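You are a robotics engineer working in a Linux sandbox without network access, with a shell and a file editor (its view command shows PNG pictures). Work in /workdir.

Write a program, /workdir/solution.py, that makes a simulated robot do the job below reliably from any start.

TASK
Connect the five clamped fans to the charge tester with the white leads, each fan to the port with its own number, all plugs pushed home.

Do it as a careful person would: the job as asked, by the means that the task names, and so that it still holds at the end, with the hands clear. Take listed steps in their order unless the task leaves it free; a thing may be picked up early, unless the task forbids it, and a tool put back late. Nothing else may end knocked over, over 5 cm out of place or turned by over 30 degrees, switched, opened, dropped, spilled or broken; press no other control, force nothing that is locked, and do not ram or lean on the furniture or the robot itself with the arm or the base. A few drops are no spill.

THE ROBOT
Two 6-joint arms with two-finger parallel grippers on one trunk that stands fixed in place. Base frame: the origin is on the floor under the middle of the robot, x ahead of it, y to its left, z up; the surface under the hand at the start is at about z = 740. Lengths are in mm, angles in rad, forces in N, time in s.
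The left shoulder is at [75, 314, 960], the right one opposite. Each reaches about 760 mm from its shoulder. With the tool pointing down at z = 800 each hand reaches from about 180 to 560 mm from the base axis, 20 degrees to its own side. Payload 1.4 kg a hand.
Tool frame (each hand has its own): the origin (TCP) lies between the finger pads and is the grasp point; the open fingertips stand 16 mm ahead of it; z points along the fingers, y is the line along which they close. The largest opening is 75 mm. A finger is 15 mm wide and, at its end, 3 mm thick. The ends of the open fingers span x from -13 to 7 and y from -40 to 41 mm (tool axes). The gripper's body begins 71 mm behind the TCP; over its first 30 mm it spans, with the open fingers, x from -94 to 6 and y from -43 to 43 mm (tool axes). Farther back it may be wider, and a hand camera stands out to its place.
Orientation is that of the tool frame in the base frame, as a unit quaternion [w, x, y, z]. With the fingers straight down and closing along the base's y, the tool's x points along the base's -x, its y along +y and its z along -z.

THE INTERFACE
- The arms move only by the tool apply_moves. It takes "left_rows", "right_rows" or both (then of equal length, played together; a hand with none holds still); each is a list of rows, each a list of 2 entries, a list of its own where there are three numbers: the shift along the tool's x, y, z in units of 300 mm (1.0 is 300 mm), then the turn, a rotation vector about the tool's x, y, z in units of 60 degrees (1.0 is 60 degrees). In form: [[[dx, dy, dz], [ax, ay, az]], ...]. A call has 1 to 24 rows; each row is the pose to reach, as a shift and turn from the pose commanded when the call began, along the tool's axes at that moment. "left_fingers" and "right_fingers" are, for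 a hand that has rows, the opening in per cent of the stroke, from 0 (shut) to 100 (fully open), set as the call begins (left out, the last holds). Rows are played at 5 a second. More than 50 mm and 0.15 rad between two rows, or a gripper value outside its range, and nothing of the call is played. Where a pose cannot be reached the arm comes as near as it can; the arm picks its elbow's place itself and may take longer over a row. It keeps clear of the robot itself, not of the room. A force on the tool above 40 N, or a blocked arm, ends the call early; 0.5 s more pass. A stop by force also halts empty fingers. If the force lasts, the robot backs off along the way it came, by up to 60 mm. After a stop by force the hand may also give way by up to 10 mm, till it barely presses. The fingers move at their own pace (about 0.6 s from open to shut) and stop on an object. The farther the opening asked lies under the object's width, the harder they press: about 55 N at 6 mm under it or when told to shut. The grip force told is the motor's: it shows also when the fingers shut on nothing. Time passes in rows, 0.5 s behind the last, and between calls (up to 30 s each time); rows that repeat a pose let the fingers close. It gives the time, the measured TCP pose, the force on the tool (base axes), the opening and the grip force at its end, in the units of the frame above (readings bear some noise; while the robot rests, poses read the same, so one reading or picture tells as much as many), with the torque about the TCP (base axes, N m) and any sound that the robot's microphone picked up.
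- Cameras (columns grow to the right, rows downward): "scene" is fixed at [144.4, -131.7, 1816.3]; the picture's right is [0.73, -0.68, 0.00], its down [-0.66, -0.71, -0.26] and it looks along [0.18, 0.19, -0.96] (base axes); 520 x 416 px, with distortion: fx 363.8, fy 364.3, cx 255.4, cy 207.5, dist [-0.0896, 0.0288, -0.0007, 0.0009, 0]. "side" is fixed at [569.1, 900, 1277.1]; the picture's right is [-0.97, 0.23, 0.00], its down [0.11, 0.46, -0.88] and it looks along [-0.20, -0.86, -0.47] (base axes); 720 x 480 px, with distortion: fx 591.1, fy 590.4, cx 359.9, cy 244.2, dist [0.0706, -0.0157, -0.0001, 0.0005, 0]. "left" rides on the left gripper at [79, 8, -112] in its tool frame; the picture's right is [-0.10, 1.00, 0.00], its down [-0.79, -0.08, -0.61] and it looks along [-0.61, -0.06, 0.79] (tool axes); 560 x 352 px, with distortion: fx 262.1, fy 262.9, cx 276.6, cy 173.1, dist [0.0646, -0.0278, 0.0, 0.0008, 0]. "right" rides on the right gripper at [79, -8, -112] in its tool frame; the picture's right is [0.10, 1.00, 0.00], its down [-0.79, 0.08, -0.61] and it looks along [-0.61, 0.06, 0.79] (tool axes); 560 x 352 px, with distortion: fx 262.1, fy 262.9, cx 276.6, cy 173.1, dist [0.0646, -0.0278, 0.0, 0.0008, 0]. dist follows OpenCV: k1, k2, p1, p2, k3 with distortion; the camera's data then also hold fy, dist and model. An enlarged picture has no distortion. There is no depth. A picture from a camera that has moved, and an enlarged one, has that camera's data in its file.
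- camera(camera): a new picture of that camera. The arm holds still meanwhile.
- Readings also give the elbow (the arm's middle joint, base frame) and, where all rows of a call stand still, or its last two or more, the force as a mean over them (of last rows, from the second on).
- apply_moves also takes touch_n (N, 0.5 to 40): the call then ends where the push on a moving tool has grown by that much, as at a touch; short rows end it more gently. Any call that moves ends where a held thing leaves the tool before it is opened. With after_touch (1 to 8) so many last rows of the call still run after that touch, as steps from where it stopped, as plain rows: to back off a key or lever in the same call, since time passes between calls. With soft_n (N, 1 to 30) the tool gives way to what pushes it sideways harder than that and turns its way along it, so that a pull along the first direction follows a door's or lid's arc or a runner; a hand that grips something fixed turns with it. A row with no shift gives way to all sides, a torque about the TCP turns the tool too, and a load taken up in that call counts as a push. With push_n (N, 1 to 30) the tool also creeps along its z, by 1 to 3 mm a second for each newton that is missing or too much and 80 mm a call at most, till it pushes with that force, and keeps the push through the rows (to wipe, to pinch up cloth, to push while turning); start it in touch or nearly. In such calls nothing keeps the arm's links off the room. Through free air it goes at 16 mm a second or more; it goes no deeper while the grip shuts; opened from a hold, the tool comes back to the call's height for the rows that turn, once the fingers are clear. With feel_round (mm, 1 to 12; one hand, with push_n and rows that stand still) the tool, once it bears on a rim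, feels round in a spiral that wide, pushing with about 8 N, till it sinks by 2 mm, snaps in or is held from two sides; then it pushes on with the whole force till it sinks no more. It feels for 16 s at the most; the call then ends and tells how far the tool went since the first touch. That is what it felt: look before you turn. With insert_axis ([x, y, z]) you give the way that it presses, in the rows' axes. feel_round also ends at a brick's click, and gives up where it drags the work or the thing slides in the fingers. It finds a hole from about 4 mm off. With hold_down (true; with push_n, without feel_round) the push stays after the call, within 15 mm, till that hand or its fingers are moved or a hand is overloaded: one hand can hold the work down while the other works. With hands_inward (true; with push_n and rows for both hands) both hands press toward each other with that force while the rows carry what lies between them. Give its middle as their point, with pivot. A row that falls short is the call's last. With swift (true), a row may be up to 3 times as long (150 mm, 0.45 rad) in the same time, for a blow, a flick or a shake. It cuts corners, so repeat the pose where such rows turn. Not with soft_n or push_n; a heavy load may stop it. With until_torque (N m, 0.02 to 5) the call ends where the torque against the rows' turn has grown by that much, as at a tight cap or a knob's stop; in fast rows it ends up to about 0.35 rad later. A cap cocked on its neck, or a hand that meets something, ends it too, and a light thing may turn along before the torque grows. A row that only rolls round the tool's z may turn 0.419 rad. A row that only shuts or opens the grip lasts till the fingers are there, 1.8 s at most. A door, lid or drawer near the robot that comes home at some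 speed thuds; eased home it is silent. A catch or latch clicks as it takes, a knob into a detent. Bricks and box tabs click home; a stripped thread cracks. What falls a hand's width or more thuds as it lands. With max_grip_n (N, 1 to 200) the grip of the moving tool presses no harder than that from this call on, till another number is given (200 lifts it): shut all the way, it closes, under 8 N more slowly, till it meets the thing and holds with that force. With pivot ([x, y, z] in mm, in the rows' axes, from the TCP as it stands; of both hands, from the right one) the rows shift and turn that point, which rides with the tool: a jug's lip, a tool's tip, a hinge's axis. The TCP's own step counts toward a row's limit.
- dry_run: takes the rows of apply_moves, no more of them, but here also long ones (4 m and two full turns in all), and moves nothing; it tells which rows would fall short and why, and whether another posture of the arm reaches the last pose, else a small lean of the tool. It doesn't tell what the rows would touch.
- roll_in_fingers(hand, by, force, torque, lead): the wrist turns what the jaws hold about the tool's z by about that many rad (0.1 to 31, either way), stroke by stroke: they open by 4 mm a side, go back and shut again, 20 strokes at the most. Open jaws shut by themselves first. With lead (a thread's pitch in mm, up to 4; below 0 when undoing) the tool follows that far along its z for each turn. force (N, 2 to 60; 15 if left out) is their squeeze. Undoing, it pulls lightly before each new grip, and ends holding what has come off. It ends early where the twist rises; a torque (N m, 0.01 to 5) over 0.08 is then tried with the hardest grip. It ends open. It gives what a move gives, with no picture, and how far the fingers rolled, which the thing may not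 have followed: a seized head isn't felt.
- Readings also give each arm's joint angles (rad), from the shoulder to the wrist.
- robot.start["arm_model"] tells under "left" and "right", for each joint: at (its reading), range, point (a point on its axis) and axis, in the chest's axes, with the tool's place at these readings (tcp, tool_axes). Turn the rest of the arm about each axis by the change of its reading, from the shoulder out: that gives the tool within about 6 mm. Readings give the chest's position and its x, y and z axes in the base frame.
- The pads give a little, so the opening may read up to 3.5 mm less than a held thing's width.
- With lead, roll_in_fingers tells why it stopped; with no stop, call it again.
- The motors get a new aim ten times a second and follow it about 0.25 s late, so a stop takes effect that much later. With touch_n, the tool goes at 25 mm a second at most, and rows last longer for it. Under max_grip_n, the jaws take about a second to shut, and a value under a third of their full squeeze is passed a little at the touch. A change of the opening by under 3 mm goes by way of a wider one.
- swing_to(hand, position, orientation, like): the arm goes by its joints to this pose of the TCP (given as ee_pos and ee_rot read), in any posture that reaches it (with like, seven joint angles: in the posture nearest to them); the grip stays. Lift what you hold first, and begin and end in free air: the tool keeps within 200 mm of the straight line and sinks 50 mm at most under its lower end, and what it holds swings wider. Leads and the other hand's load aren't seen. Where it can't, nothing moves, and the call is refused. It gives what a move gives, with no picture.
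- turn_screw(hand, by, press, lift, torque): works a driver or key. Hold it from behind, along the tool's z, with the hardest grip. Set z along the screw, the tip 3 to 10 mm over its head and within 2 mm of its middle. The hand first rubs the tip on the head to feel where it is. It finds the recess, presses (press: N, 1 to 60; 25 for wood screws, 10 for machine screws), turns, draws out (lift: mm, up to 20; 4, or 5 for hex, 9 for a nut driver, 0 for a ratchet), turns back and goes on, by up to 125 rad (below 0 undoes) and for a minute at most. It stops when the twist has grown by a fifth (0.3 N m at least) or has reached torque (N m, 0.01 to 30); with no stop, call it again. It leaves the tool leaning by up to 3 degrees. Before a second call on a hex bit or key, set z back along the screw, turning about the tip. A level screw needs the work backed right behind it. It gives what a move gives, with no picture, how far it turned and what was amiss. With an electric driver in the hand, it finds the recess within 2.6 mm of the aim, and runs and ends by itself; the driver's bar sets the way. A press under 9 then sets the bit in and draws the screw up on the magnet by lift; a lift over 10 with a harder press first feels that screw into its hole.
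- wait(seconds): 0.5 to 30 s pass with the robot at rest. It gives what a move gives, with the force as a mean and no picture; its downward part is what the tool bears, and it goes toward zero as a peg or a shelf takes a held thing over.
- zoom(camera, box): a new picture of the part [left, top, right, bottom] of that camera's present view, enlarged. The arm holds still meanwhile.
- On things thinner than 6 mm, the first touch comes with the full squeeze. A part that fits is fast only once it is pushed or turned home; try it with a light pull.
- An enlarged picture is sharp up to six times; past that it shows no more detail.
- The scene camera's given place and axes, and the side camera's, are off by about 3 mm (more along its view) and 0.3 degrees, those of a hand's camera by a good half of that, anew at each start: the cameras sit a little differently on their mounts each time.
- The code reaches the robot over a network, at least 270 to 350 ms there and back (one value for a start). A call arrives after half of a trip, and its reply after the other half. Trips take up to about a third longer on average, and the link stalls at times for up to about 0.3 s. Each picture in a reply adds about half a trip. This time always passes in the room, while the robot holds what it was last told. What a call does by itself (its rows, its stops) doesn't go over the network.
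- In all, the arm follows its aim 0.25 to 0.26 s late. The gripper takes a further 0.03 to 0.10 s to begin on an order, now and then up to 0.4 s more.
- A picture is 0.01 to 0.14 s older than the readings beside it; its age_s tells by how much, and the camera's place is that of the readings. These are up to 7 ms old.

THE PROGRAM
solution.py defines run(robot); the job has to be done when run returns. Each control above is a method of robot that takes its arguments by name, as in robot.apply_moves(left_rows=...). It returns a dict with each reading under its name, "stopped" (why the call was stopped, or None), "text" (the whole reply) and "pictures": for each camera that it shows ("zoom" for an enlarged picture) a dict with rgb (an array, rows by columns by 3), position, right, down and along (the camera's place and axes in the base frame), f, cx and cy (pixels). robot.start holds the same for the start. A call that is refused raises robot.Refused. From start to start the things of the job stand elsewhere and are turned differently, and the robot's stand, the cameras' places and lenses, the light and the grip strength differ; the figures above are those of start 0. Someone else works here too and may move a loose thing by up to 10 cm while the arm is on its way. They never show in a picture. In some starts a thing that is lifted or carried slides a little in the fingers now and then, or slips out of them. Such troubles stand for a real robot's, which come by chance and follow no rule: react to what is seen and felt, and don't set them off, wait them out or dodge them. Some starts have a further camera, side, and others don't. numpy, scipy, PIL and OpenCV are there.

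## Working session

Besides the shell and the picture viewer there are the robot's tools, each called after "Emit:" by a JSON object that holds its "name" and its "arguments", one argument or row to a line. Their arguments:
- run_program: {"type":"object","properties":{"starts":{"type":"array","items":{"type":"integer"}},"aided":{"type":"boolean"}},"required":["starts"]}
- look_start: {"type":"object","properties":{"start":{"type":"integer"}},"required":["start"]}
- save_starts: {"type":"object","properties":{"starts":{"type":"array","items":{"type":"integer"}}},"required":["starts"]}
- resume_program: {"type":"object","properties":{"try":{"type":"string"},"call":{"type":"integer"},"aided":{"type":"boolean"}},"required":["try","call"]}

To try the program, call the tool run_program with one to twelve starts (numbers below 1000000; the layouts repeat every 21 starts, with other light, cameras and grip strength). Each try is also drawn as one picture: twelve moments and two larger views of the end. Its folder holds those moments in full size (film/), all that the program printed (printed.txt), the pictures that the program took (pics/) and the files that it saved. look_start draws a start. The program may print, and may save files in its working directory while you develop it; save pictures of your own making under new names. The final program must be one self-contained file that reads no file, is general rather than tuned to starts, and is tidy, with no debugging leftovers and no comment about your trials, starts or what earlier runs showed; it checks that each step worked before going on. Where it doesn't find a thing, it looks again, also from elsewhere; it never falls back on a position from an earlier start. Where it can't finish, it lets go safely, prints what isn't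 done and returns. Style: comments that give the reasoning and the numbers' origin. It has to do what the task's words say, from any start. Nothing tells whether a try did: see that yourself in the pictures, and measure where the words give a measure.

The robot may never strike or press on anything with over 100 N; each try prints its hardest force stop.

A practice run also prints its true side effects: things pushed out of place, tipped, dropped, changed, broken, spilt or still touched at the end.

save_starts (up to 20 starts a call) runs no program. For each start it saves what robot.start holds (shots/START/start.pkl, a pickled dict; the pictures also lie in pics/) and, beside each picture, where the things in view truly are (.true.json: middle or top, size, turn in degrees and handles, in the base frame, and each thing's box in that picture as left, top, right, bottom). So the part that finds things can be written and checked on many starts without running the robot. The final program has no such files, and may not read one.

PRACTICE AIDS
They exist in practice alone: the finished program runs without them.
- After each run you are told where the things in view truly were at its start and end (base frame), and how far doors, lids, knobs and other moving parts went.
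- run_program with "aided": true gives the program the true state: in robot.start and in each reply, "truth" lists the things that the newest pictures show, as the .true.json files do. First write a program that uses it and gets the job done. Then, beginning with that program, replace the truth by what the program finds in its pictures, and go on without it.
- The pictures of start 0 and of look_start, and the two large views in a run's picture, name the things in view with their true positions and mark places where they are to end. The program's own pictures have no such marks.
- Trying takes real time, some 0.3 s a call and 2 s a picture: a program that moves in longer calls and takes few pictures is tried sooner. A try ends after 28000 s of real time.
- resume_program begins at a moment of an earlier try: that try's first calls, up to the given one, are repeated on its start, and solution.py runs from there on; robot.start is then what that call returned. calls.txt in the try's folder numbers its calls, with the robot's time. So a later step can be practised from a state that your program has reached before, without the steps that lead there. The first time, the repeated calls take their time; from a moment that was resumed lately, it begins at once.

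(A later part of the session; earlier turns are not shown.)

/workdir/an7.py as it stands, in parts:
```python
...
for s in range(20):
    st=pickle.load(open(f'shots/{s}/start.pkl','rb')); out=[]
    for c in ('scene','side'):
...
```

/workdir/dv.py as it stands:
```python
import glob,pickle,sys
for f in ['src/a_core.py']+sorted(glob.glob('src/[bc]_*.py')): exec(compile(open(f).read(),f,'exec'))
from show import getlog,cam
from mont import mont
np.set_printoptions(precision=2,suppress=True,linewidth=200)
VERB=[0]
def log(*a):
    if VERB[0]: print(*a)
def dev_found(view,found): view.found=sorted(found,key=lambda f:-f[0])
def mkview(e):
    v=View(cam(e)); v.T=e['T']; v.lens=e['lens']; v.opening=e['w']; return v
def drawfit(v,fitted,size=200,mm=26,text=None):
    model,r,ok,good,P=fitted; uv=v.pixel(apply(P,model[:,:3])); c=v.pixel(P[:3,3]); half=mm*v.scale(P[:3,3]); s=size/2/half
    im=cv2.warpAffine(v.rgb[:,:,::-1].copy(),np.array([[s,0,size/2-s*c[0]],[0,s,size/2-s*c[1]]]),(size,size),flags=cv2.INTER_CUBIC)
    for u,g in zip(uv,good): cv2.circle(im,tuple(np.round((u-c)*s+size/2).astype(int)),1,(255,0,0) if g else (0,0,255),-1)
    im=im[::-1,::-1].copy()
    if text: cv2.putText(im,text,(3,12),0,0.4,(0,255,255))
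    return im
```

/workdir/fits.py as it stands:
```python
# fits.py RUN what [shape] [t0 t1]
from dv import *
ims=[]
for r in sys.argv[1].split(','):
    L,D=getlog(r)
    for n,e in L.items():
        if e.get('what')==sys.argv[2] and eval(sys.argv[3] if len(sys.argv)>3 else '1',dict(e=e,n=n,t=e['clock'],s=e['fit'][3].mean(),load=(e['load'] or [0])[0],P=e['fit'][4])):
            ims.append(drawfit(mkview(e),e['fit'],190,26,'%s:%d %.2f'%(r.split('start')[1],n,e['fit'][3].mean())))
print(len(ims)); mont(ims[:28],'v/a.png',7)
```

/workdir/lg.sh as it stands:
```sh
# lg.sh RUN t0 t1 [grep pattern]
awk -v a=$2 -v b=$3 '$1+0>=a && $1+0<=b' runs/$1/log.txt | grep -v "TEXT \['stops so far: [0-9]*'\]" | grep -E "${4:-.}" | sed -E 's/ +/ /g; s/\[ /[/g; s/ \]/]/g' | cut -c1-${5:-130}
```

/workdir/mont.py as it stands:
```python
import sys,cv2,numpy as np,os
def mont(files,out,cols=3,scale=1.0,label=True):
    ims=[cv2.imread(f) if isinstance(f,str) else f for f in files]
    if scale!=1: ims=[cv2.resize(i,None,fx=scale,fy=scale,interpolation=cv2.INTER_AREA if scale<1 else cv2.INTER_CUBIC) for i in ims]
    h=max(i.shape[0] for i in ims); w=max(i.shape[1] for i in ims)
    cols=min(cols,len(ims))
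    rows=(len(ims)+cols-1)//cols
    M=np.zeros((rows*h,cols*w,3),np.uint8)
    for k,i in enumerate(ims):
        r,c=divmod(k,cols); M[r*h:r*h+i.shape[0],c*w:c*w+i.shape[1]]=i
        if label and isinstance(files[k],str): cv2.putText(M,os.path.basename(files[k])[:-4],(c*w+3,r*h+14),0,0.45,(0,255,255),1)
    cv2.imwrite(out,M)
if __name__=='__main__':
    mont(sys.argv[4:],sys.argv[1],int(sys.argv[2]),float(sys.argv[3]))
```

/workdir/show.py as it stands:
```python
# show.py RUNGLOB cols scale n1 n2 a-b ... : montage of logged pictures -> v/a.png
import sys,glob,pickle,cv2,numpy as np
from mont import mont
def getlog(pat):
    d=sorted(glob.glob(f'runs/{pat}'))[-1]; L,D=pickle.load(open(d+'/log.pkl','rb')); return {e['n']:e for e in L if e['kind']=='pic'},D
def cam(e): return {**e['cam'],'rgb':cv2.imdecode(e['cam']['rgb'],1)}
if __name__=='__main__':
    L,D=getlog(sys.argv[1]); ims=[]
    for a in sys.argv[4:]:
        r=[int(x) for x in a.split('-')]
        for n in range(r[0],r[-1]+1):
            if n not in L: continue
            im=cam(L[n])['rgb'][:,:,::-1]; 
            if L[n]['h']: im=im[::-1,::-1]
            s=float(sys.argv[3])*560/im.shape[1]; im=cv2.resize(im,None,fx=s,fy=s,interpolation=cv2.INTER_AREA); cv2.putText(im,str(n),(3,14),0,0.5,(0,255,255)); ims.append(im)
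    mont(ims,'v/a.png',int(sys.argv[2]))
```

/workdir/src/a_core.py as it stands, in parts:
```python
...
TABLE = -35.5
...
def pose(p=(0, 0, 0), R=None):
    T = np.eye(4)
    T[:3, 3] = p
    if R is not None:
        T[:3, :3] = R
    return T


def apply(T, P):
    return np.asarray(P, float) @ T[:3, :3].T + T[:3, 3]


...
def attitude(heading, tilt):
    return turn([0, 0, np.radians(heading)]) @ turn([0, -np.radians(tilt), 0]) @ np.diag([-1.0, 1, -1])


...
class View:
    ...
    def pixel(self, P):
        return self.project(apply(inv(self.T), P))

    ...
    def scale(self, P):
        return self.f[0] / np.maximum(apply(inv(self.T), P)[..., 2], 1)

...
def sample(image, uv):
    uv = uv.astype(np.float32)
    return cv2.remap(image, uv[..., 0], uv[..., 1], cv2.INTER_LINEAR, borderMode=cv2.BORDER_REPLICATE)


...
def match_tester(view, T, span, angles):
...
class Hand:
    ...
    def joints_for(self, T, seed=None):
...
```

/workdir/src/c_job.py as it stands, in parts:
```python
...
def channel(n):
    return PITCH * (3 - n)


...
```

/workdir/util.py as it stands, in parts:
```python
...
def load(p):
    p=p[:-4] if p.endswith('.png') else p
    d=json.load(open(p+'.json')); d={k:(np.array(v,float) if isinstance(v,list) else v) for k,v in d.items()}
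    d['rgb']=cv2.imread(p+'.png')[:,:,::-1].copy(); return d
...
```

View /workdir/v/a.png

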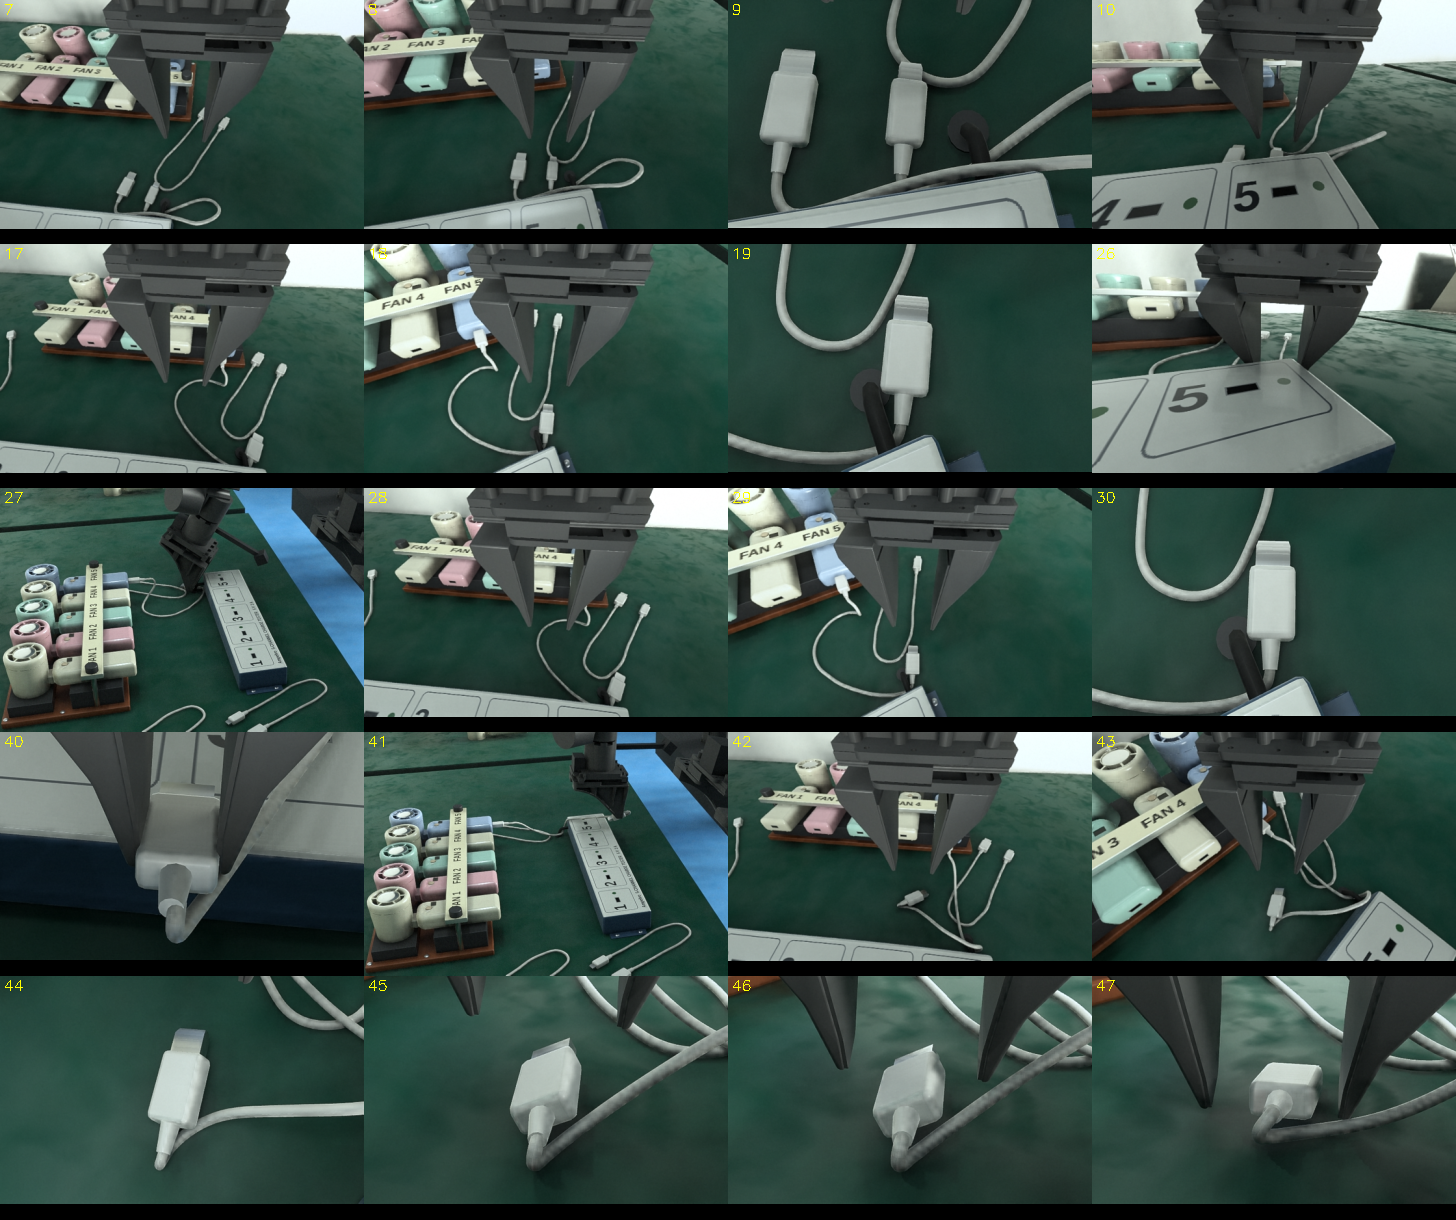

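```bash
cd /workdir && sh lg.sh 017_start0 40 70 'go|grip' 150; sh lg.sh 017_start0 170 195 'go|pivot' 150;  sh lg.sh 017_start0 625 820 'PIC|scan|take|follow|TROUBLE|hold' 130 | awk '/PIC/{printf "[%s] ", $3; next} {print}' | head -50
```

```text
 41.3 go r [54.8 -143.7 14.] err [-2.1 0.3 -2.2] [0. 0.3 0.2] F [-0.4 -0.5 1.1] w 28.70 
 44.1 go r [54.8 -143.7 -5.] err [-0.6 0.4 -0.1] [-0. 0.2 0.3] F [0. -0.3 1.5] w 28.70 
 46.7 go r [54.8 -143.7 -16.] err [-0.5 0.2 -0.4] [-0. 0.3 0.2] F [-0.1 0.1 1.1] w 28.70 
 48.9 gripped 11.20
 51.2 go r [54.1 -143.7 8.5] err [0.5 0.4 0.] [0. 0.1 -0.2] F [0.9 -0.4 -2.3] w 11.20 
 58.9 go r [135. -85. 375.] err [-15.2 -12.4 -103.1] [-11.3 15.8 0.1] F [-4.9 -5.1 -11.2] w 11.20 
 63.6 go r [112. -115. 170.] err [-0. 0.1 -0.9] [-0.1 -0.2 -0.] F [-1.8 -1. -0.1] w 11.20 
 67.5 go r [129.5 -140. 47.1] err [0.7 -1.6 -0.] [-0.1 -0.1 0.1] F [-0.5 -0.4 1.2] w 11.20 
 173.5 go r [51.1 -178.2 7.8] err [0. -2.5 -1.9] [-0.1 0.2 -0.2] F [0.9 0.1 -3.2] w 14.90 
 178.9 go r [-66.9 -105.1 19.] err [15.7 -4.9 8.2] [-1. -4. 0.5] F [2.5 -2.4 8.1] w 14.90 
 181.9 go r [-59.9 -105.1 19.] err [11.3 -3.7 7.4] [-1.6 -3.4 0.4] F [-0.4 -3.2 4.6] w 14.90 
 185.8 go r [-54.9 -105.1 21.2] err [6.9 -1.5 3.1] [-0.6 -1.8 0.6] F [2.3 -0.3 1.2] w 15.50 
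 185.8 pivot 1.20 64.05 [-45.1 -106.9 -9.5]
 189.9 go r [-45.7 -105.1 28.3] err [3. -0.6 -0.7] [-0.2 -0.6 -0.3] F [1.6 1.6 -0.8] w 15.50 
 189.9 pivot 0.50 87.05 [-45.1 -105.7 -7.1]
 194.1 go r [-80.2 -105. 39.8] err [19.5 -3.8 -1.3] [-0.5 -4.2 -0.3] F [6.1 -0.9 -1.8] w 14.90 
[110]  628.6 scan [95. 45. -35.5] [wide(208.2 316.1 -31.0|h36 p-0 r-0|1.00), wide(94.2 -100.5 -30.2|h-69 p-0 r-1|0.76), wide(99.8 52.3 -
[111]  635.8 scan [94.2 -100.5 -30.2] [wide(94.4 -99.8 -30.1|h-69 p1 r-1|0.79), wide(-1.7 -224.3 -27.8|h150 p-1 r-45|0.78)]
[112]  635.8 take wide(92.3 -96.0 -25.2|h-67 p-1 r-30|1.00) (False, 30, 0.5, 32.2)
[113]  642.0 follow wide(91.6 -96.1 -27.3|h-67 p-2 r-28|0.96)
[114]  644.8 follow wide(90.0 -98.2 -26.8|h-66 p-3 r-27|0.56)
[115]  647.8 follow wide(89.9 -99.6 -28.4|h-66 p-3 r-26|0.31)
 647.8 TROUBLE the wide plug is no longer under the hand
[116] [117]  660.3 scan [95. 45. -35.5] [wide(208.8 316.7 -31.3|h36 p-0 r0|1.00), wide(92.7 -99.5 -26.6|h-70 p3 r45|0.79), wide(102.8 52.6 -30
[118]  666.2 scan [102.8 52.6 -30.9] [wide(210.4 320.4 -31.6|h35 p1 r0|1.00), wide(101.3 53.7 -26.3|h16 p-1 r-43|0.86), small(236.2 286.
[119]  666.2 take wide(101.7 53.8 -26.5|h15 p-3 r-0|0.85) (False, 30, 1, 32.2)
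[120]  672.2 follow wide(100.9 53.4 -24.4|h15 p-3 r-0|0.59)
[121]  675.1 follow wide(100.9 53.1 -23.9|h15 p-3 r-0|0.60)
[122]  678.1 follow wide(100.8 52.9 -23.9|h16 p-3 r-0|0.53)
 678.1 TROUBLE the wide plug is no longer under the hand
[123] [124]  689.1 scan (100, 190) [wide(142.3 354.9 -31.0|h3 p0 r0|1.00), wide(207.8 316.1 -31.4|h36 p-0 r0|1.00), wide(101.0 49.8 -30.8|h30 
[125]  695.2 scan [233.2 282.3 -31.7] []
[126]  695.2 take small(232.7 285.2 -29.6|h36 p-0 r1|1.00) (False, 34, 1, 28.6)
[127]  699.7 follow small(231.4 283.5 -31.8|h36 p-0 r0|1.00)
[128]  702.9 follow small(231.8 283.5 -31.1|h36 p-0 r0|1.00)
[129]  705.5 follow small(231.7 283.8 -31.6|h36 p-0 r0|0.93)
[130]  708.3 follow small(232.1 283.9 -31.5|h36 p0 r0|0.89)
[131] [132]  733.1 hold small(103.3 71.6 15.8|h1 p0 r0|1.00) [1. 0.1 14.8] 34.64 was [0.4 -0. 14.8] 34.26 [(35, 1.0)]
[133] [134] [135] [136]  768.5 scan [95. 115. -35.5] [wide(143.7 356.9 -30.8|h3 p1 r1|1.00), wide(103.3 123.0 -30.6|h17 p-0 r1|0.97), small(147.4 314.6 -3
[137]  773.3 scan [103.3 123. -30.6] [wide(144.0 358.5 -30.8|h3 p1 r1|1.00), wide(102.1 124.1 -29.5|h16 p-0 r-0|0.95), small(148.0 316.3
[138]  773.3 take wide(101.4 124.3 -27.0|h16 p-3 r-0|0.88) (False, 30, 1, 32.2)
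[139]  779.1 follow wide(100.5 123.1 -25.2|h16 p-3 r0|0.60)
[140]  782.0 follow wide(100.0 122.6 -24.6|h16 p-4 r0|0.59)
[141]  784.8 follow wide(100.4 122.8 -24.7|h15 p-4 r0|0.59)
[142]  787.7 follow wide(100.6 122.8 -24.9|h15 p-4 r0|0.59)
[143]  792.3 hold wide(104.1 120.2 0.4|h16 p-4 r-2|0.86) [0.8 -0.1 13.1] 35.51 was [0.7 0. 12.6] 34.53 [(36, 0.86)]
[144] [145]  817.4 hold wide(-81.7 106.2 21.8|h-178 p-85 r-0|0.42) [3.5 0.1 15.8] 95.21 was [3.6 -0.1 12.2] 90.51 [(91, 0.12), (89, 0.25), (10
 817.4 TROUBLE the plug does not sit squarely in the fingers
[146] 
```

```bash
cd /workdir
cat > lay.py <<'E'
from dv import *
ims=[]
for s in map(int,sys.argv[1:]):
    st=pickle.load(open(f'shots/{s}/start.pkl','rb')); v=View(st['pictures']['scene'])
    sc,T=match_tester(v,pose([-390,0,TABLE-740])@v.told,150,[0]); v.T=T
    X,Y=np.meshgrid(np.arange(330,-170,-2.2),np.arange(520,-520,-2.2),indexing='ij')
    im=sample(v.rgb,v.pixel(np.stack([X,Y,0*X+TABLE+4],-1)))[:,:,::-1].copy(); cv2.putText(im,'%d (%d,%d)'%(s,*-(T@inv(v.told))[:2,3]),(3,14),0,0.5,(0,255,255)); ims.append(im)
mont(ims,'v/a.png',4)
E
python3 lay.py $(seq 0 19)
```

```text
(no output)
```

View /workdir/v/a.png

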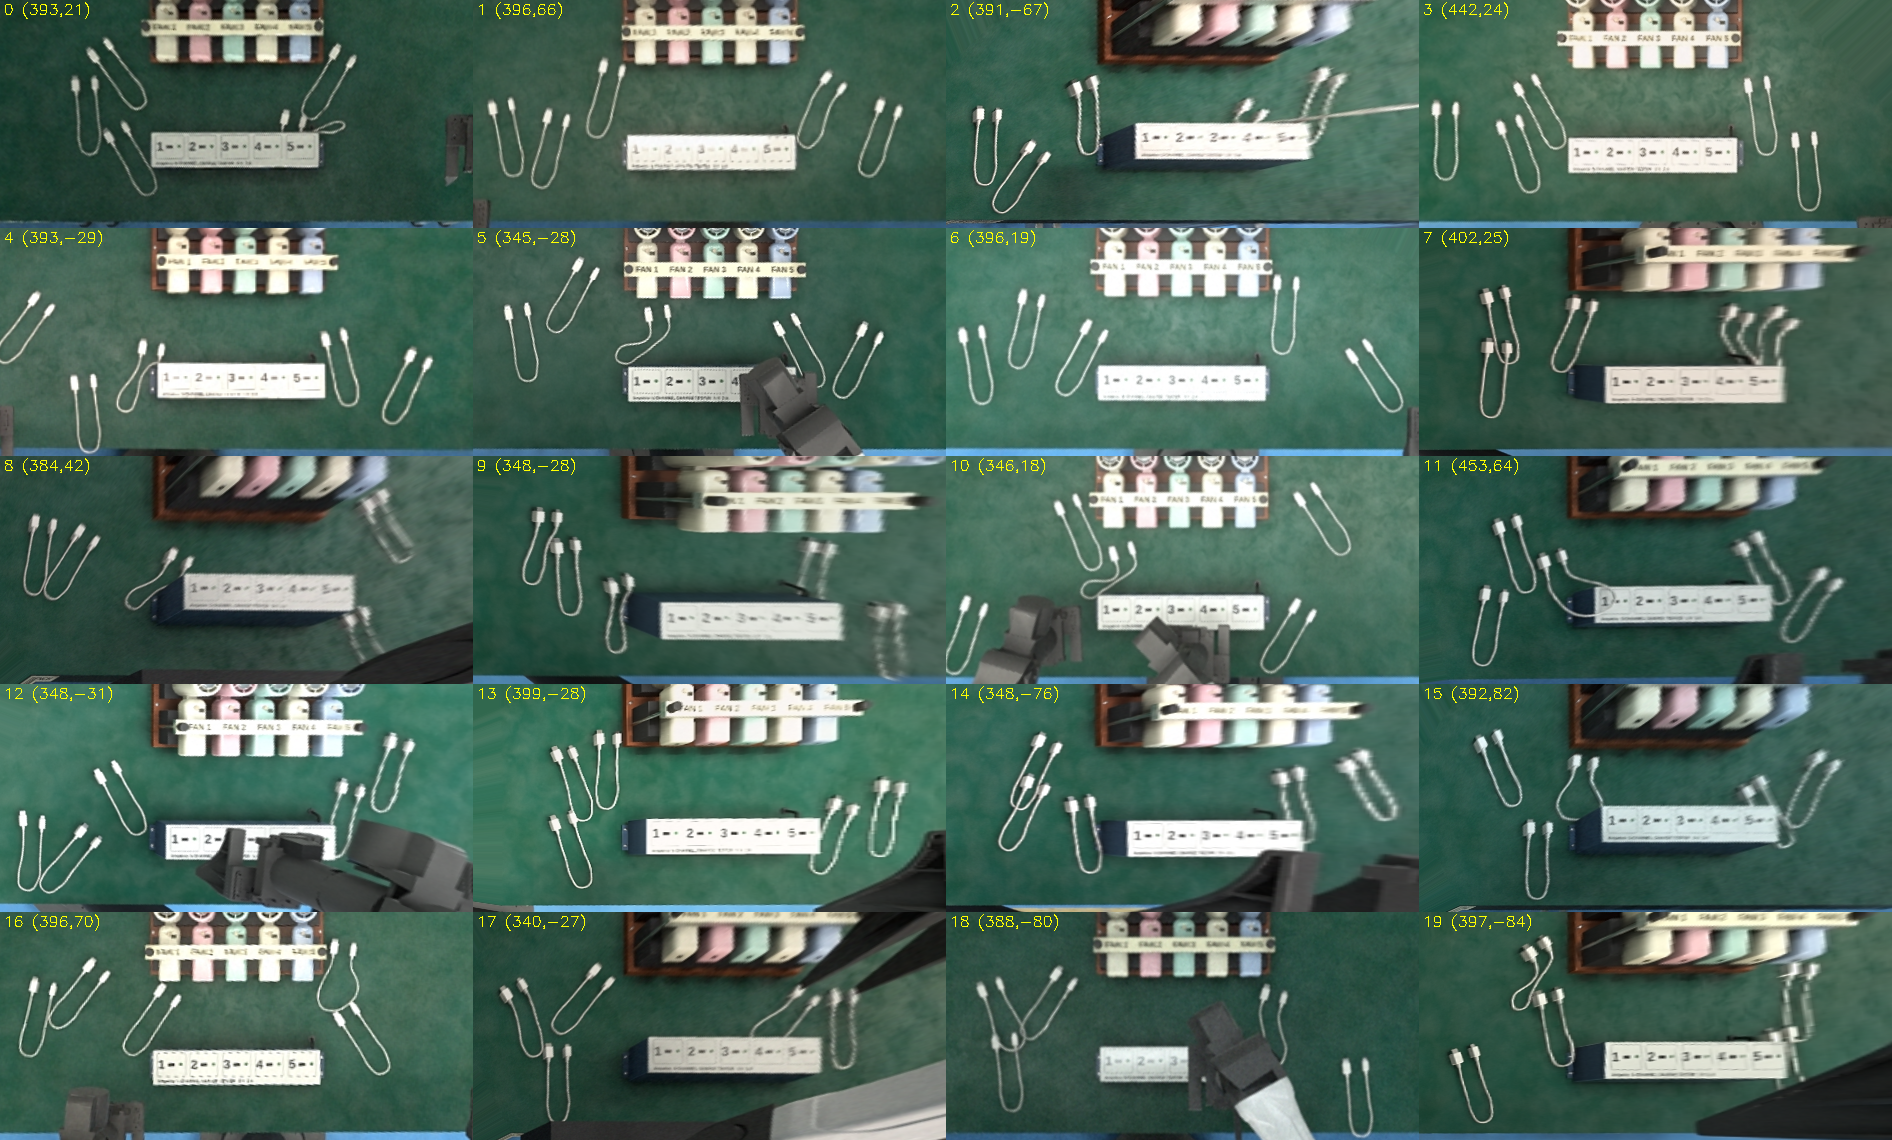

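```bash
cd /workdir && python3 fits.py 017_start0,017_start1 hold "load=='wide'"
```

```text
28
```

View /workdir/v/a.png

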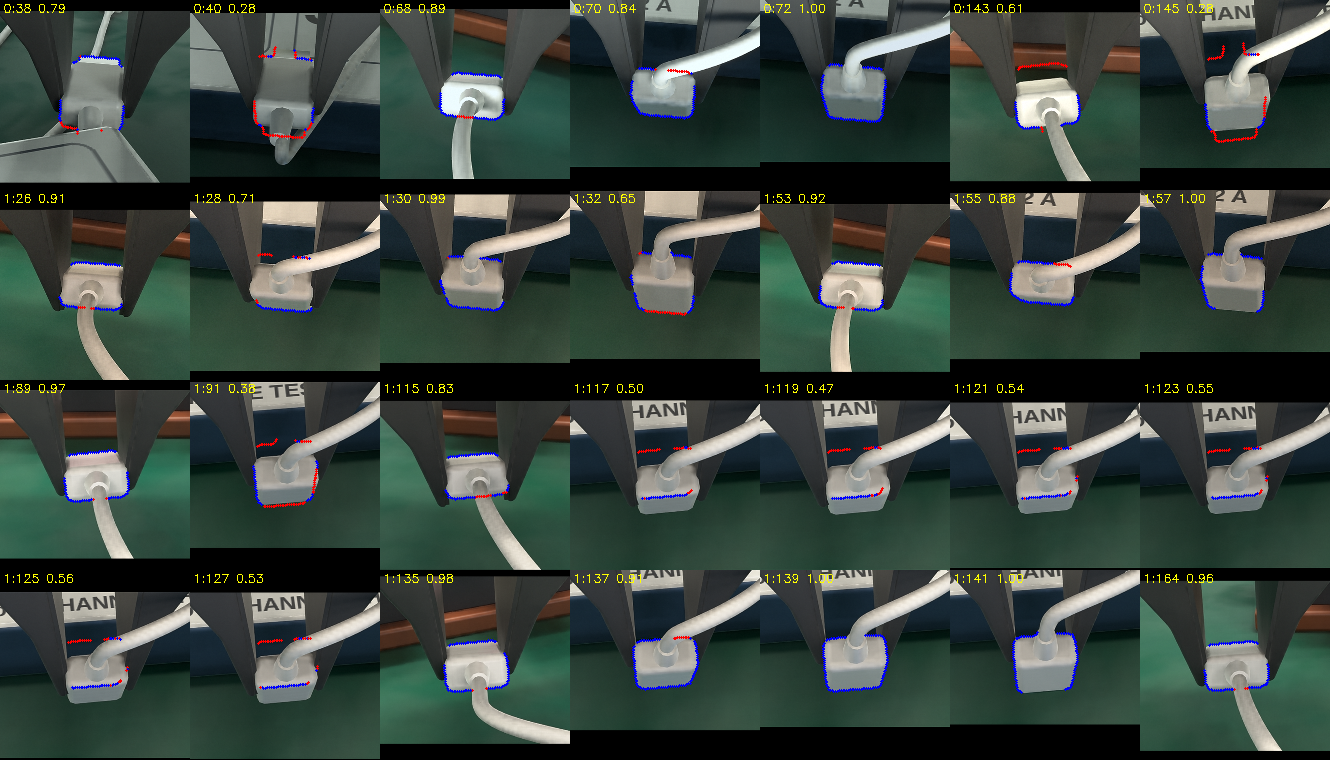

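```bash
cd /workdir && sh lg.sh 017_start0 510 530 'go|push|lined|TEXT' 135; echo; grep -n blocked runs/01[2-7]*/log.txt | cut -c1-150; echo; grep -h -B1 " PIC" runs/017_start1/log.txt | grep -E "go . \[ *-80" | sed -E 's/ +/ /g' | cut -c1-110 | head -8; grep -h -B0 -A2 snap runs/017_start*/log.txt | grep push | sed -E 's/ +/ /g' | tr '\n' ';'; sed -n '100,101p' runs/017_start0/calls.txt | cut -c1-300
```

```text
 511.5 go l [153.7 0.9 27.1] err [-1.8 0.3 -0.1] [-0. 0.2 -0.3] F [-3.1 2.2 1.4] w 11.20 
 511.5 lined up [-4.9 0.4 0.] 0
 514.1 go l [157.2 0.9 27.1] err [-0.1 -0.1 1.2] [-0.1 -0.2 -0.1] F [-4.6 2.8 0.9] w 11.20 
 516.4 go l [162.3 0. 27.9] err [-4. 1.3 -0.1] [0.5 0.6 -0.1] F [-8.4 2. 0.6] w 11.20 
 516.4 push 3 [2.5 1.4 -0.4]
 518.4 go l [162.3 0. 27.9] err [-3. 1.4 0.1] [0.6 0.7 -0.1] F [-9.9 2.1 1.5] w 11.20 
 518.4 push 5 [3.4 1.5 -0.2]
 520.7 go l [162.3 0. 27.9] err [-3.1 2.1 -0.7] [0.6 0.8 -0.] F [-6.4 -0.5 1.1] w 11.20 
 520.7 push 7 [3.4 2.2 -1.]
 523.0 go l [162.3 0. 27.9] err [-2.5 2.2 -1.1] [0.4 0.7 0.2] F [-10.6 0.8 2.3] w 11.20 
 523.0 push 9 [3.9 2.4 -1.4]
 525.1 go l [162.3 0. 27.9] err [-1.9 2.6 -0.3] [0.6 0.5 -0.1] F [-6.8 -2.3 0.9] w 11.20 
 525.1 push 11 [4.6 2.7 -0.5]
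 527.1 go l [162.3 0. 27.9] err [-1. 2.4 0.2] [0.5 0.4 0.] F [-13.6 1.3 0.7] w 11.20 
 527.1 push 13 [5.5 2.6 0.1]
 529.7 TEXT ['stops so far: 1', 'stopped in row 6 (left hand): the arm was blocked; the commanded pose is now the measured one']

runs/013_start0/log.txt:89: 156.1 TEXT ['stops so far: 1', 'stopped in row 8 (left hand): the arm was blocked; the commanded pose is now the measured 
runs/013_start0/log.txt:102:<run_path>.Stopped: stopped in row 8 (left hand): the arm was blocked; the commanded pose is now the measured one
runs/013_start3/log.txt:66:  97.0 TEXT ['stops so far: 1', 'stopped in row 7 (left hand): the arm was blocked; the commanded pose is now the measured 
runs/013_start3/log.txt:79:<run_path>.Stopped: stopped in row 7 (left hand): the arm was blocked; the commanded pose is now the measured one
runs/016_start0/log.txt:203: 262.6 TEXT ['stops so far: 1', 'stopped in row 17 (left hand): the arm was blocked; the commanded pose is now the measure
runs/016_start0/log.txt:216:<run_path>.Stopped: stopped in row 17 (left hand): the arm was blocked; the commanded pose is now the measured one
runs/016_start3/log.txt:110: 133.9 TEXT ['heard: snap', 'stops so far: 1', 'stopped in row 6 (left hand): the arm was blocked; the commanded pose is n
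runs/016_start3/log.txt:123:<run_path>.Stopped: stopped in row 6 (left hand): the arm was blocked; the commanded pose is now the measured one
runs/017_start0/log.txt:437: 529.7 TEXT ['stops so far: 1', 'stopped in row 6 (left hand): the arm was blocked; the commanded pose is now the measured
runs/017_start0/log.txt:438: 529.7 TROUBLE stopped in row 6 (left hand): the arm was blocked; the commanded pose is now the measured one

 159.8 go r [ -80.2 -105. 39.8] err [-0.7 -0.8 -1.3] [-0.3 -0.2 0. ] F [ 2.7 1.3 -0.6] w 14.80 
 180.5 go r [ -80.2 -105. 39.8] err [-0.2 -1.4 -1.4] [-0.2 0.1 0.1] F [ 3.3 1.4 -1.3] w 14.80 
 199.1 go r [ -80.2 -105. 39.8] err [-0.6 -0.2 -0.3] [-0.1 -0. -0.1] F [ 2. 1.8 -0.5] w 14.80 
 357.5 go r [-80.2 -35. 39.8] err [-0.1 -0.4 -1.6] [-0.2 -0.2 -0. ] F [ 2.3 2.9 -1. ] w 14.70 
 380.9 go r [-80.2 -35. 39.8] err [-0. -1. 0.3] [-0.2 -0.1 -0. ] F [ 2.4 1.1 -0.6] w 14.70 
 568.0 go l [-80.2 35. 39.8] err [ 0.5 1.1 -0.8] [ 0.2 -0.1 0.1] F [ 1.6 -1.2 -0.3] w 14.80 
 733.0 go l [-80.2 105. 39.8] err [ 0.3 0.3 -0.5] [ 0. -0. 0.1] F [ 1.7 -0.6 -1.3] w 14.70 
 747.4 go l [-80.2 105. 39.8] err [-0.6 0.8 -0.5] [-0.1 0. 0.1] F [ 1.6 0.1 -1.7] w 14.70 
 93.0 push 13 [10.8 -0.4 1.8]; 319.4 push 13 [10.8 -1. 2.4]; 419.4 push 11 [11.8 0.7 1.1]; 618.8 push 13 [11.6 0.2 1.5]; 758.6 push 13 [11.7 0.1 2.5]; 92.9 push 13 [10.4 0. 1.8]; 218.6 push 11 [11.4 0.2 2.2]; 299.3 push 15 [12. -0.7 1.6]; 405.5 push 7 [9.8 0.1 1. ]; 510.2 push 11 [10.5 1.1 3.1]; 591.7 push 13 [11.5 -0. -0.6]; 669.6 push 13 [10.5 0.5 3.3]; 937.4 push 11 [11.6 0. 1.6];1021.1 push 13 [11.6 0.1 3.2]; 94.8 push 13 [10.2 -1.1 3. ];100 189.9 s apply_moves
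101 191.4 s apply_moves
```

```bash
cd /workdir && for r in 0 1 3; do grep -hE "===|lined|snap|push 9" runs/017_start$r/log.txt | sed -E 's/^ *[0-9.]+ //; s/ +/ /g; s/lined up //; s/\[ /[/g; s/ \]/]/g; s/TEXT.*snap.*/SNAP/' | tr '\n' ' ' | sed 's/===/\n/g' | grep '\[' | cut -c1-260; done; grep -h "^ *[0-9.]* go" runs/017_start1/log.txt | sed -n '40,75p' | sed -E 's/ +/ /g' | cut -c1-100
```

```text
 fan 5 [-2.8 -1.3 -1.1] 0 [-0.3 0.7 -0.4] 0 push 9 [5.9 -0.5 1.3] SNAP 
 fan 4 [-3. -0.4 -0.9] 0 push 9 [6. -1.1 1.7] SNAP 
 port 4 [-3.8 0.3 2.6] 0 [-0.6 0.4 -3.2] 0 [-3.1 -0.3 0.8] 0 push 9 [7.3 0.7 1.5] SNAP 
 fan 3 [-3.9 -1.2 1.2] 0 [-4.9 0.4 0.] 0 push 9 [3.9 2.4 -1.4] 
 fan 3 [0.9 -0.2 2.6] 0 [-2.4 1.7 -5.1] 0 [0.3 1.7 4.9] 0 [0.5 -0.3 -0.4] 0 push 9 [7. -0.7 1.3] SNAP 
 fan 2 [0.4 -0.8 1.9] 0 [-0.6 2.1 0.3] 0 [1.6 1.8 0.4] 0 push 9 [7.2 0.7 1.9] SNAP 
 fan 5 [-2. -0.2 -0.1] 0 push 9 [4.1 -1.7 -0.] SNAP 
 port 5 [-2.6 -0.5 1.] 0 push 9 [7.1 0.3 1.9] SNAP 
 fan 4 [-1.8 0.1 0.1] 0 push 9 [7. -0.1 1.4] SNAP 
 port 4 [-2.4 1.2 2.2] 4 [0.7 -0.7 -3.9] 4 [-2.1 -0.9 3.1] 4 [0.8 0.7 -4.] 4 SNAP 
 fan 3 [-1.7 -0.5 -2.8] 0 [-4.1 -0.6 1.8] 0 [-2.7 0.1 -0.4] 0 push 9 [6.7 1.7 2.7] SNAP 
 port 3 [-2.8 -0.7 1.7] 0 [-1.3 -0.4 0.3] 0 push 9 [7. -0.3 -1.5] SNAP 
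 fan 2 [-1.7 -1.1 -0.9] 0 push 9 [5.5 0.1 2.2] SNAP 
 port 2 [-2.4 -1. 1.] 0 push 9 [7.5 0.2 1.6] SNAP 
 fan 1 [-2.1 -0.5 -1.9] 0 [-2.7 0.9 -1.3] 0 push 9 [6.5 1.5 2.4] SNAP 
 fan 5 [-2.5 0.3 -0.] 0 push 9 [5.8 -0.8 1.8] SNAP 
 139.8 go r [ -58.6 -105.1 20.3] err [-0.6 0.3 1.3] [ 0. -0.1 -0.2] F [-2.3 -1.5 -0.2] w 14.80 
 145.1 go r [ -53.9 -105.1 24.8] err [-1.9 -0.9 -2.2] [-0.1 0.4 -0.2] F [ 1.3 0.9 -1.7] w 15.60 
 148.3 go r [ -51.2 -105.1 27.3] err [-4.2 -1.6 -3.5] [-0.2 1.1 -0.1] F [ 0.6 1.2 -0.9] w 15.60 
 150.6 go r [ -50.1 -105.1 28.1] err [-3.7 -1.2 -2.9] [-0.4 0.8 -0.2] F [ 0.2 1.7 -0.7] w 15.70 
 153.1 go r [ -48.4 -105.1 29.1] err [-3.2 -1.9 -2.7] [-0.3 1. -0.1] F [-0.3 1.9 -1.2] w 15.70 
 155.9 go r [ -47.5 -105.1 29.2] err [-1.3 -1.7 -1.4] [-0.2 0.2 -0. ] F [ 0.1 1.2 -0.9] w 15.70 
 159.8 go r [ -80.2 -105. 39.8] err [-0.7 -0.8 -1.3] [-0.3 -0.2 0. ] F [ 2.7 1.3 -0.6] w 14.80 
 163.4 go r [ -58.5 -105.1 27.8] err [ 2. -0.2 1.5] [ 0.4 -0.4 -0.2] F [-1.1 -0.3 1.1] w 14.80 
 165.4 go r [ -51.5 -105.1 27.8] err [ 0.1 -0.1 1. ] [ 0.1 -0. 0.1] F [-2.5 -1.9 -0.4] w 14.80 
 170.4 go r [ -47.3 -105.1 29.4] err [-2.5 -0.3 -2.1] [-0.1 0.6 0. ] F [ 0.8 1.2 -0.8] w 15.60 
 172.7 go r [ -47.3 -105.1 29.4] err [-2.3 0.1 -1.7] [-0.1 0.5 -0. ] F [-2. -0.5 -2.1] w 15.60 
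 174.9 go r [ -47.3 -105.1 29.4] err [-2. 0.3 -1.5] [-0.1 0.4 0.1] F [-1.9 0.5 -1. ] w 15.60 
 176.6 go r [ -47.3 -105.1 29.4] err [-1.1 0.4 -1. ] [0. 0.3 0. ] F [-2.4 0.2 -2.4] w 15.70 
 180.5 go r [ -80.2 -105. 39.8] err [-0.2 -1.4 -1.4] [-0.2 0.1 0.1] F [ 3.3 1.4 -1.3] w 14.80 
 184.0 go r [ -56.9 -105.1 27.9] err [2. 0.7 1.1] [ 0.5 -0.4 -0.1] F [-0.5 0.1 0.5] w 14.80 
 186.0 go r [ -49.9 -105.1 27.9] err [-0.3 -1.4 0.7] [-0. -0.2 0.2] F [-2.6 -0.7 1.5] w 14.80 
 191.1 go r [ -45. -105.1 29.6] err [-3.2 -2.1 -1.4] [-0.4 0.5 0.1] F [-0.5 0.1 -2.1] w 15.60 
 193.5 go r [ -45. -105.1 29.6] err [-2.6 -1.1 -0.4] [-0.3 0.4 0.1] F [-2. -0.9 -0.8] w 15.60 
 195.2 go r [ -45. -105.1 29.6] err [-0.3 -0.7 0.6] [-0.2 0.2 -0. ] F [-1.5 -0.5 -0.8] w 15.70 
 199.1 go r [ -80.2 -105. 39.8] err [-0.6 -0.2 -0.3] [-0.1 -0. -0.1] F [ 2. 1.8 -0.5] w 14.80 
 202.8 go r [ 5.9 -140.1 48.9] err [0.3 0.4 0.5] [ 0.4 -0.4 0.2] F [-1.4 -0.1 0.5] w 14.80 
 205.6 go r [ 5.9 -140.1 36.9] err [0.3 0. 1.7] [ 0.1 -0.3 0.1] F [0. 0.1 0.9] w 14.80 
 207.9 go r [ 5.9 -140.1 33.4] err [ 0.9 -0.5 0.3] [-0. -0.3 -0.2] F [ 0.6 -0.2 1.2] w 14.80 
 210.5 go r [ 5.9 -140.1 26.1] err [ 1.7 -0.3 4.9] [ 0.1 -0.5 -0.2] F [ 0.9 -0.3 5.4] w 14.80 
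 212.6 go r [ 5.9 -140.1 26.1] err [ 1.5 -0. 3. ] [ 0.2 -0.5 -0.1] F [ 0.7 -1.5 9.2] w 14.80 
 214.7 go r [ 5.9 -140.1 26.1] err [2. 0.3 2.6] [ 0.1 -0.4 -0.1] F [-1.5 -1.8 8.4] w 14.80 
 216.8 go r [ 5.9 -140.1 26.1] err [1.6 0.2 1.8] [ 0.1 -0.4 -0. ] F [ 0.7 -0.6 12.8] w 14.80 
 218.6 go r [ 5.9 -140.1 26.1] err [ 1.8 0.1 -2.5] [ 0.2 -0.6 0.1] F [-0.4 -1.5 12.8] w 14.80 
 220.3 go r [ 7.7 -140. 23.6] err [-0.6 -0.2 1.4] [-0.1 0.1 0. ] F [-1.2 -0.4 3.3] w 14.80 
 224.7 go r [ 8.7 -140. 84.1] err [ 0.4 0.2 -0.4] [-0. 0. 0.1] F [ 1.8 -0.5 -1.1] w 27.80 
 227.5 go r [ 2.3 -140. 166.7] err [0.6 1. 1.4] [ 0.1 -0.3 -0.1] F [3.1 2.5 0.5] w 29.80 
 231.4 go r [ 70.7 -190. 113.1] err [-1.2 -0.3 -0.2] [ 0.2 0.2 -0. ] F [-4.2 -0.3 -1.2] w 29.80 
 237.0 go r [ 96. -414.8 57.9] err [-0.6 -3. -0.7] [ 0. -0.2 -0.3] F [-0.7 -0.2 0.8] w 29.80 
 244.2 go r [ 75.6 -407.8 10.3] err [-1.9 -1.3 -1. ] [-0.2 0.5 0.2] F [ 0.2 -0.1 1.6] w 28.90 
 247.1 go r [ 76.5 -409.2 -8.5] err [-2. 1.8 -1.1] [0.1 0.6 0.2] F [-0.2 -0.2 1.3] w 28.90 
 249.7 go r [ 76.2 -409.1 -19.7] err [-2.6 -0. -0.1] [-0.1 0.8 0.1] F [-1.2 -0.1 3.9] w 28.90 
```

```bash
cd /workdir && cat > t2.py <<'E'
from dv import *
class R: start=pickle.load(open('shots/0/start.pkl','rb'))
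for bx,by in ((345,-76),(395,0),(453,64)):
    B=pose([-bx,-by,TABLE-740])
    for name in ('left','right'):
        H=Hand(R,name,B)
        if bx==345 and name=='left': print(H.limits.T)
        out=[]
        for n in (1,3,5):
            for h in (0,180):
                ts=[t for t in range(-60,40,4) if any(H.joints_for(pose([0,channel(n),30],attitude(h,t)),np.array([-np.arctan2(by+channel(n)-H.side*314,bx-75),.6,1.6,.7,1.57,r]))[1]<1 for r in (0,-2,2))]
                out.append(f'{n}/{h}:{(ts[0],ts[-1]) if ts else None}')
        print(bx,by,name,*out)
E
python3 t2.py
```

```text
[[-2.57 -1.53  0.3  -1.53  0.04 -2.05]
 [ 3.01  2.05  2.85  1.53  3.1   2.05]]
345 -76 left 1/0:(-28, 36) 1/180:None 3/0:(-8, 36) 3/180:None 5/0:None 5/180:(-60, -28)
345 -76 right 1/0:(-12, 36) 1/180:None 3/0:(-28, 36) 3/180:None 5/0:(-36, 36) 5/180:None
395 0 left 1/0:(-24, 36) 1/180:None 3/0:(-12, 36) 3/180:None 5/0:(20, 36) 5/180:None
395 0 right 1/0:(20, 36) 1/180:None 3/0:(-12, 36) 3/180:None 5/0:(-24, 36) 5/180:None
453 64 left 1/0:(-16, 36) 1/180:None 3/0:(-8, 36) 3/180:None 5/0:(16, 36) 5/180:None
453 64 right 1/0:None 1/180:None 3/0:(16, 36) 3/180:None 5/0:(-8, 36) 5/180:None
```

```bash
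cd /workdir && cat > t3.py <<'E'
from dv import *
L,D=getlog('017_start0'); ims=[]
for n in (7,8,9,19,43):
    v=mkview(L[n]); c=v.pixel(np.array([45,-165,-25.])); half=35*v.scale(np.array([45,-165,-25.])); s=140/half
    im=cv2.warpAffine(np.clip(v.rgb[:,:,::-1]*2.2,0,255).astype(np.uint8),np.array([[s,0,140-s*c[0]],[0,s,140-s*c[1]]]),(280,280),flags=cv2.INTER_CUBIC)
    for P in ([30.5,-163,-17],[40,-163,-17],[50,-163,-22],[55,-163,-35.5]): cv2.circle(im,tuple(np.round((v.pixel(np.array(P,float))-c)*s+140).astype(int)),2,(0,0,255),-1)
    ims.append(im[::-1,::-1].copy())
mont(ims,'v/a.png',5)
import json
for s in range(20):
    st=pickle.load(open(f'shots/{s}/start.pkl','rb')); v=View(st['pictures']['scene']); B=match_tester(v,pose([-390,0,TABLE-740])@v.told,150,[0])[1]@inv(v.told)
    t=json.load(open(glob.glob(f'shots/{s}/pics/*scene*.true.json')[0]))
    if s==0: print(str(t)[:300])
    t=t if isinstance(t,list) else t['things']
    ps=[(o['name'][0],apply(B,o.get('middle',o.get('top')))[:2].round()) for o in t if 'plug' in o['name']]
    print(s,*[f'{k}{p[0]:.0f},{p[1]:.0f}' for k,p in ps if norm(p-[45,-165])<115])
E
python3 t3.py
```

```text
{'time_s': 0.0, 'things': [{'name': 'charging lead', 'centre': [543.0, 265.0, 742.0], 'corners': [[614.0, 291.0, 744.0], [587.0, 323.0, 744.0], [488.0, 246.0, 742.0], [503.0, 221.0, 742.0]], 'top_z': 744.0, 'box': [252, 109, 273, 147]}, {'name': 'wide plug', 'centre': [603.0, 335.0, 744.0], 'size': Traceback (most recent call last):
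  File "/workdir/t3.py", line 15, in <module>
    ps=[(o['name'][0],apply(B,o.get('middle',o.get('top')))[:2].round()) for o in t if 'plug' in o['name']]
                      ~~~~~^^^^^^^^^^^^^^^^^^^^^^^^^^^^^^^^
  File "src/a_core.py", line 33, in apply
    return np.asarray(P, float) @ T[:3, :3].T + T[:3, 3]
           ~~~~~~~~~~~~~~~~~~~~~^~~~~~~~~~~~~
ValueError: matmul: Input operand 0 does not have enough dimensions (has 0, gufunc core with signature (n?,k),(k,m?)->(n?,m?) requires 1)
```

View /workdir/v/a.png

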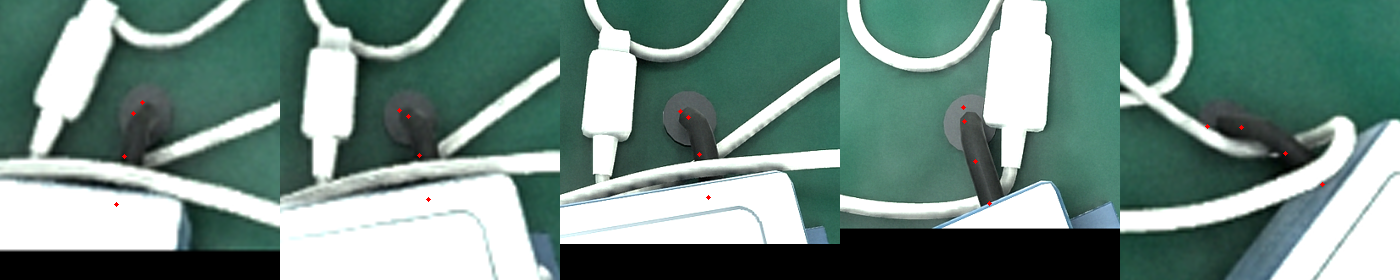

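```bash
cd /workdir && sed -i "s/o.get('middle',o.get('top'))/o['centre']/; /if s==0/d" t3.py && python3 t3.py | tr '\n' ';'
```

```text
0 w71,-106 s62,-146;1;2 w100,-141 s79,-178;3 w142,-207;4 w87,-193 s98,-234;5 w109,-155 s129,-192;6;7 w140,-159 s125,-198;8;9 w132,-209;10 w-1,-244;11 w116,-176 s139,-210;12 w104,-224 s94,-265;13 w62,-268;14 w121,-210;15 w92,-205 s116,-239;16 w93,-227;17 s138,-225;18 w157,-178 s145,-218;19 w49,-233 s60,-274;
```

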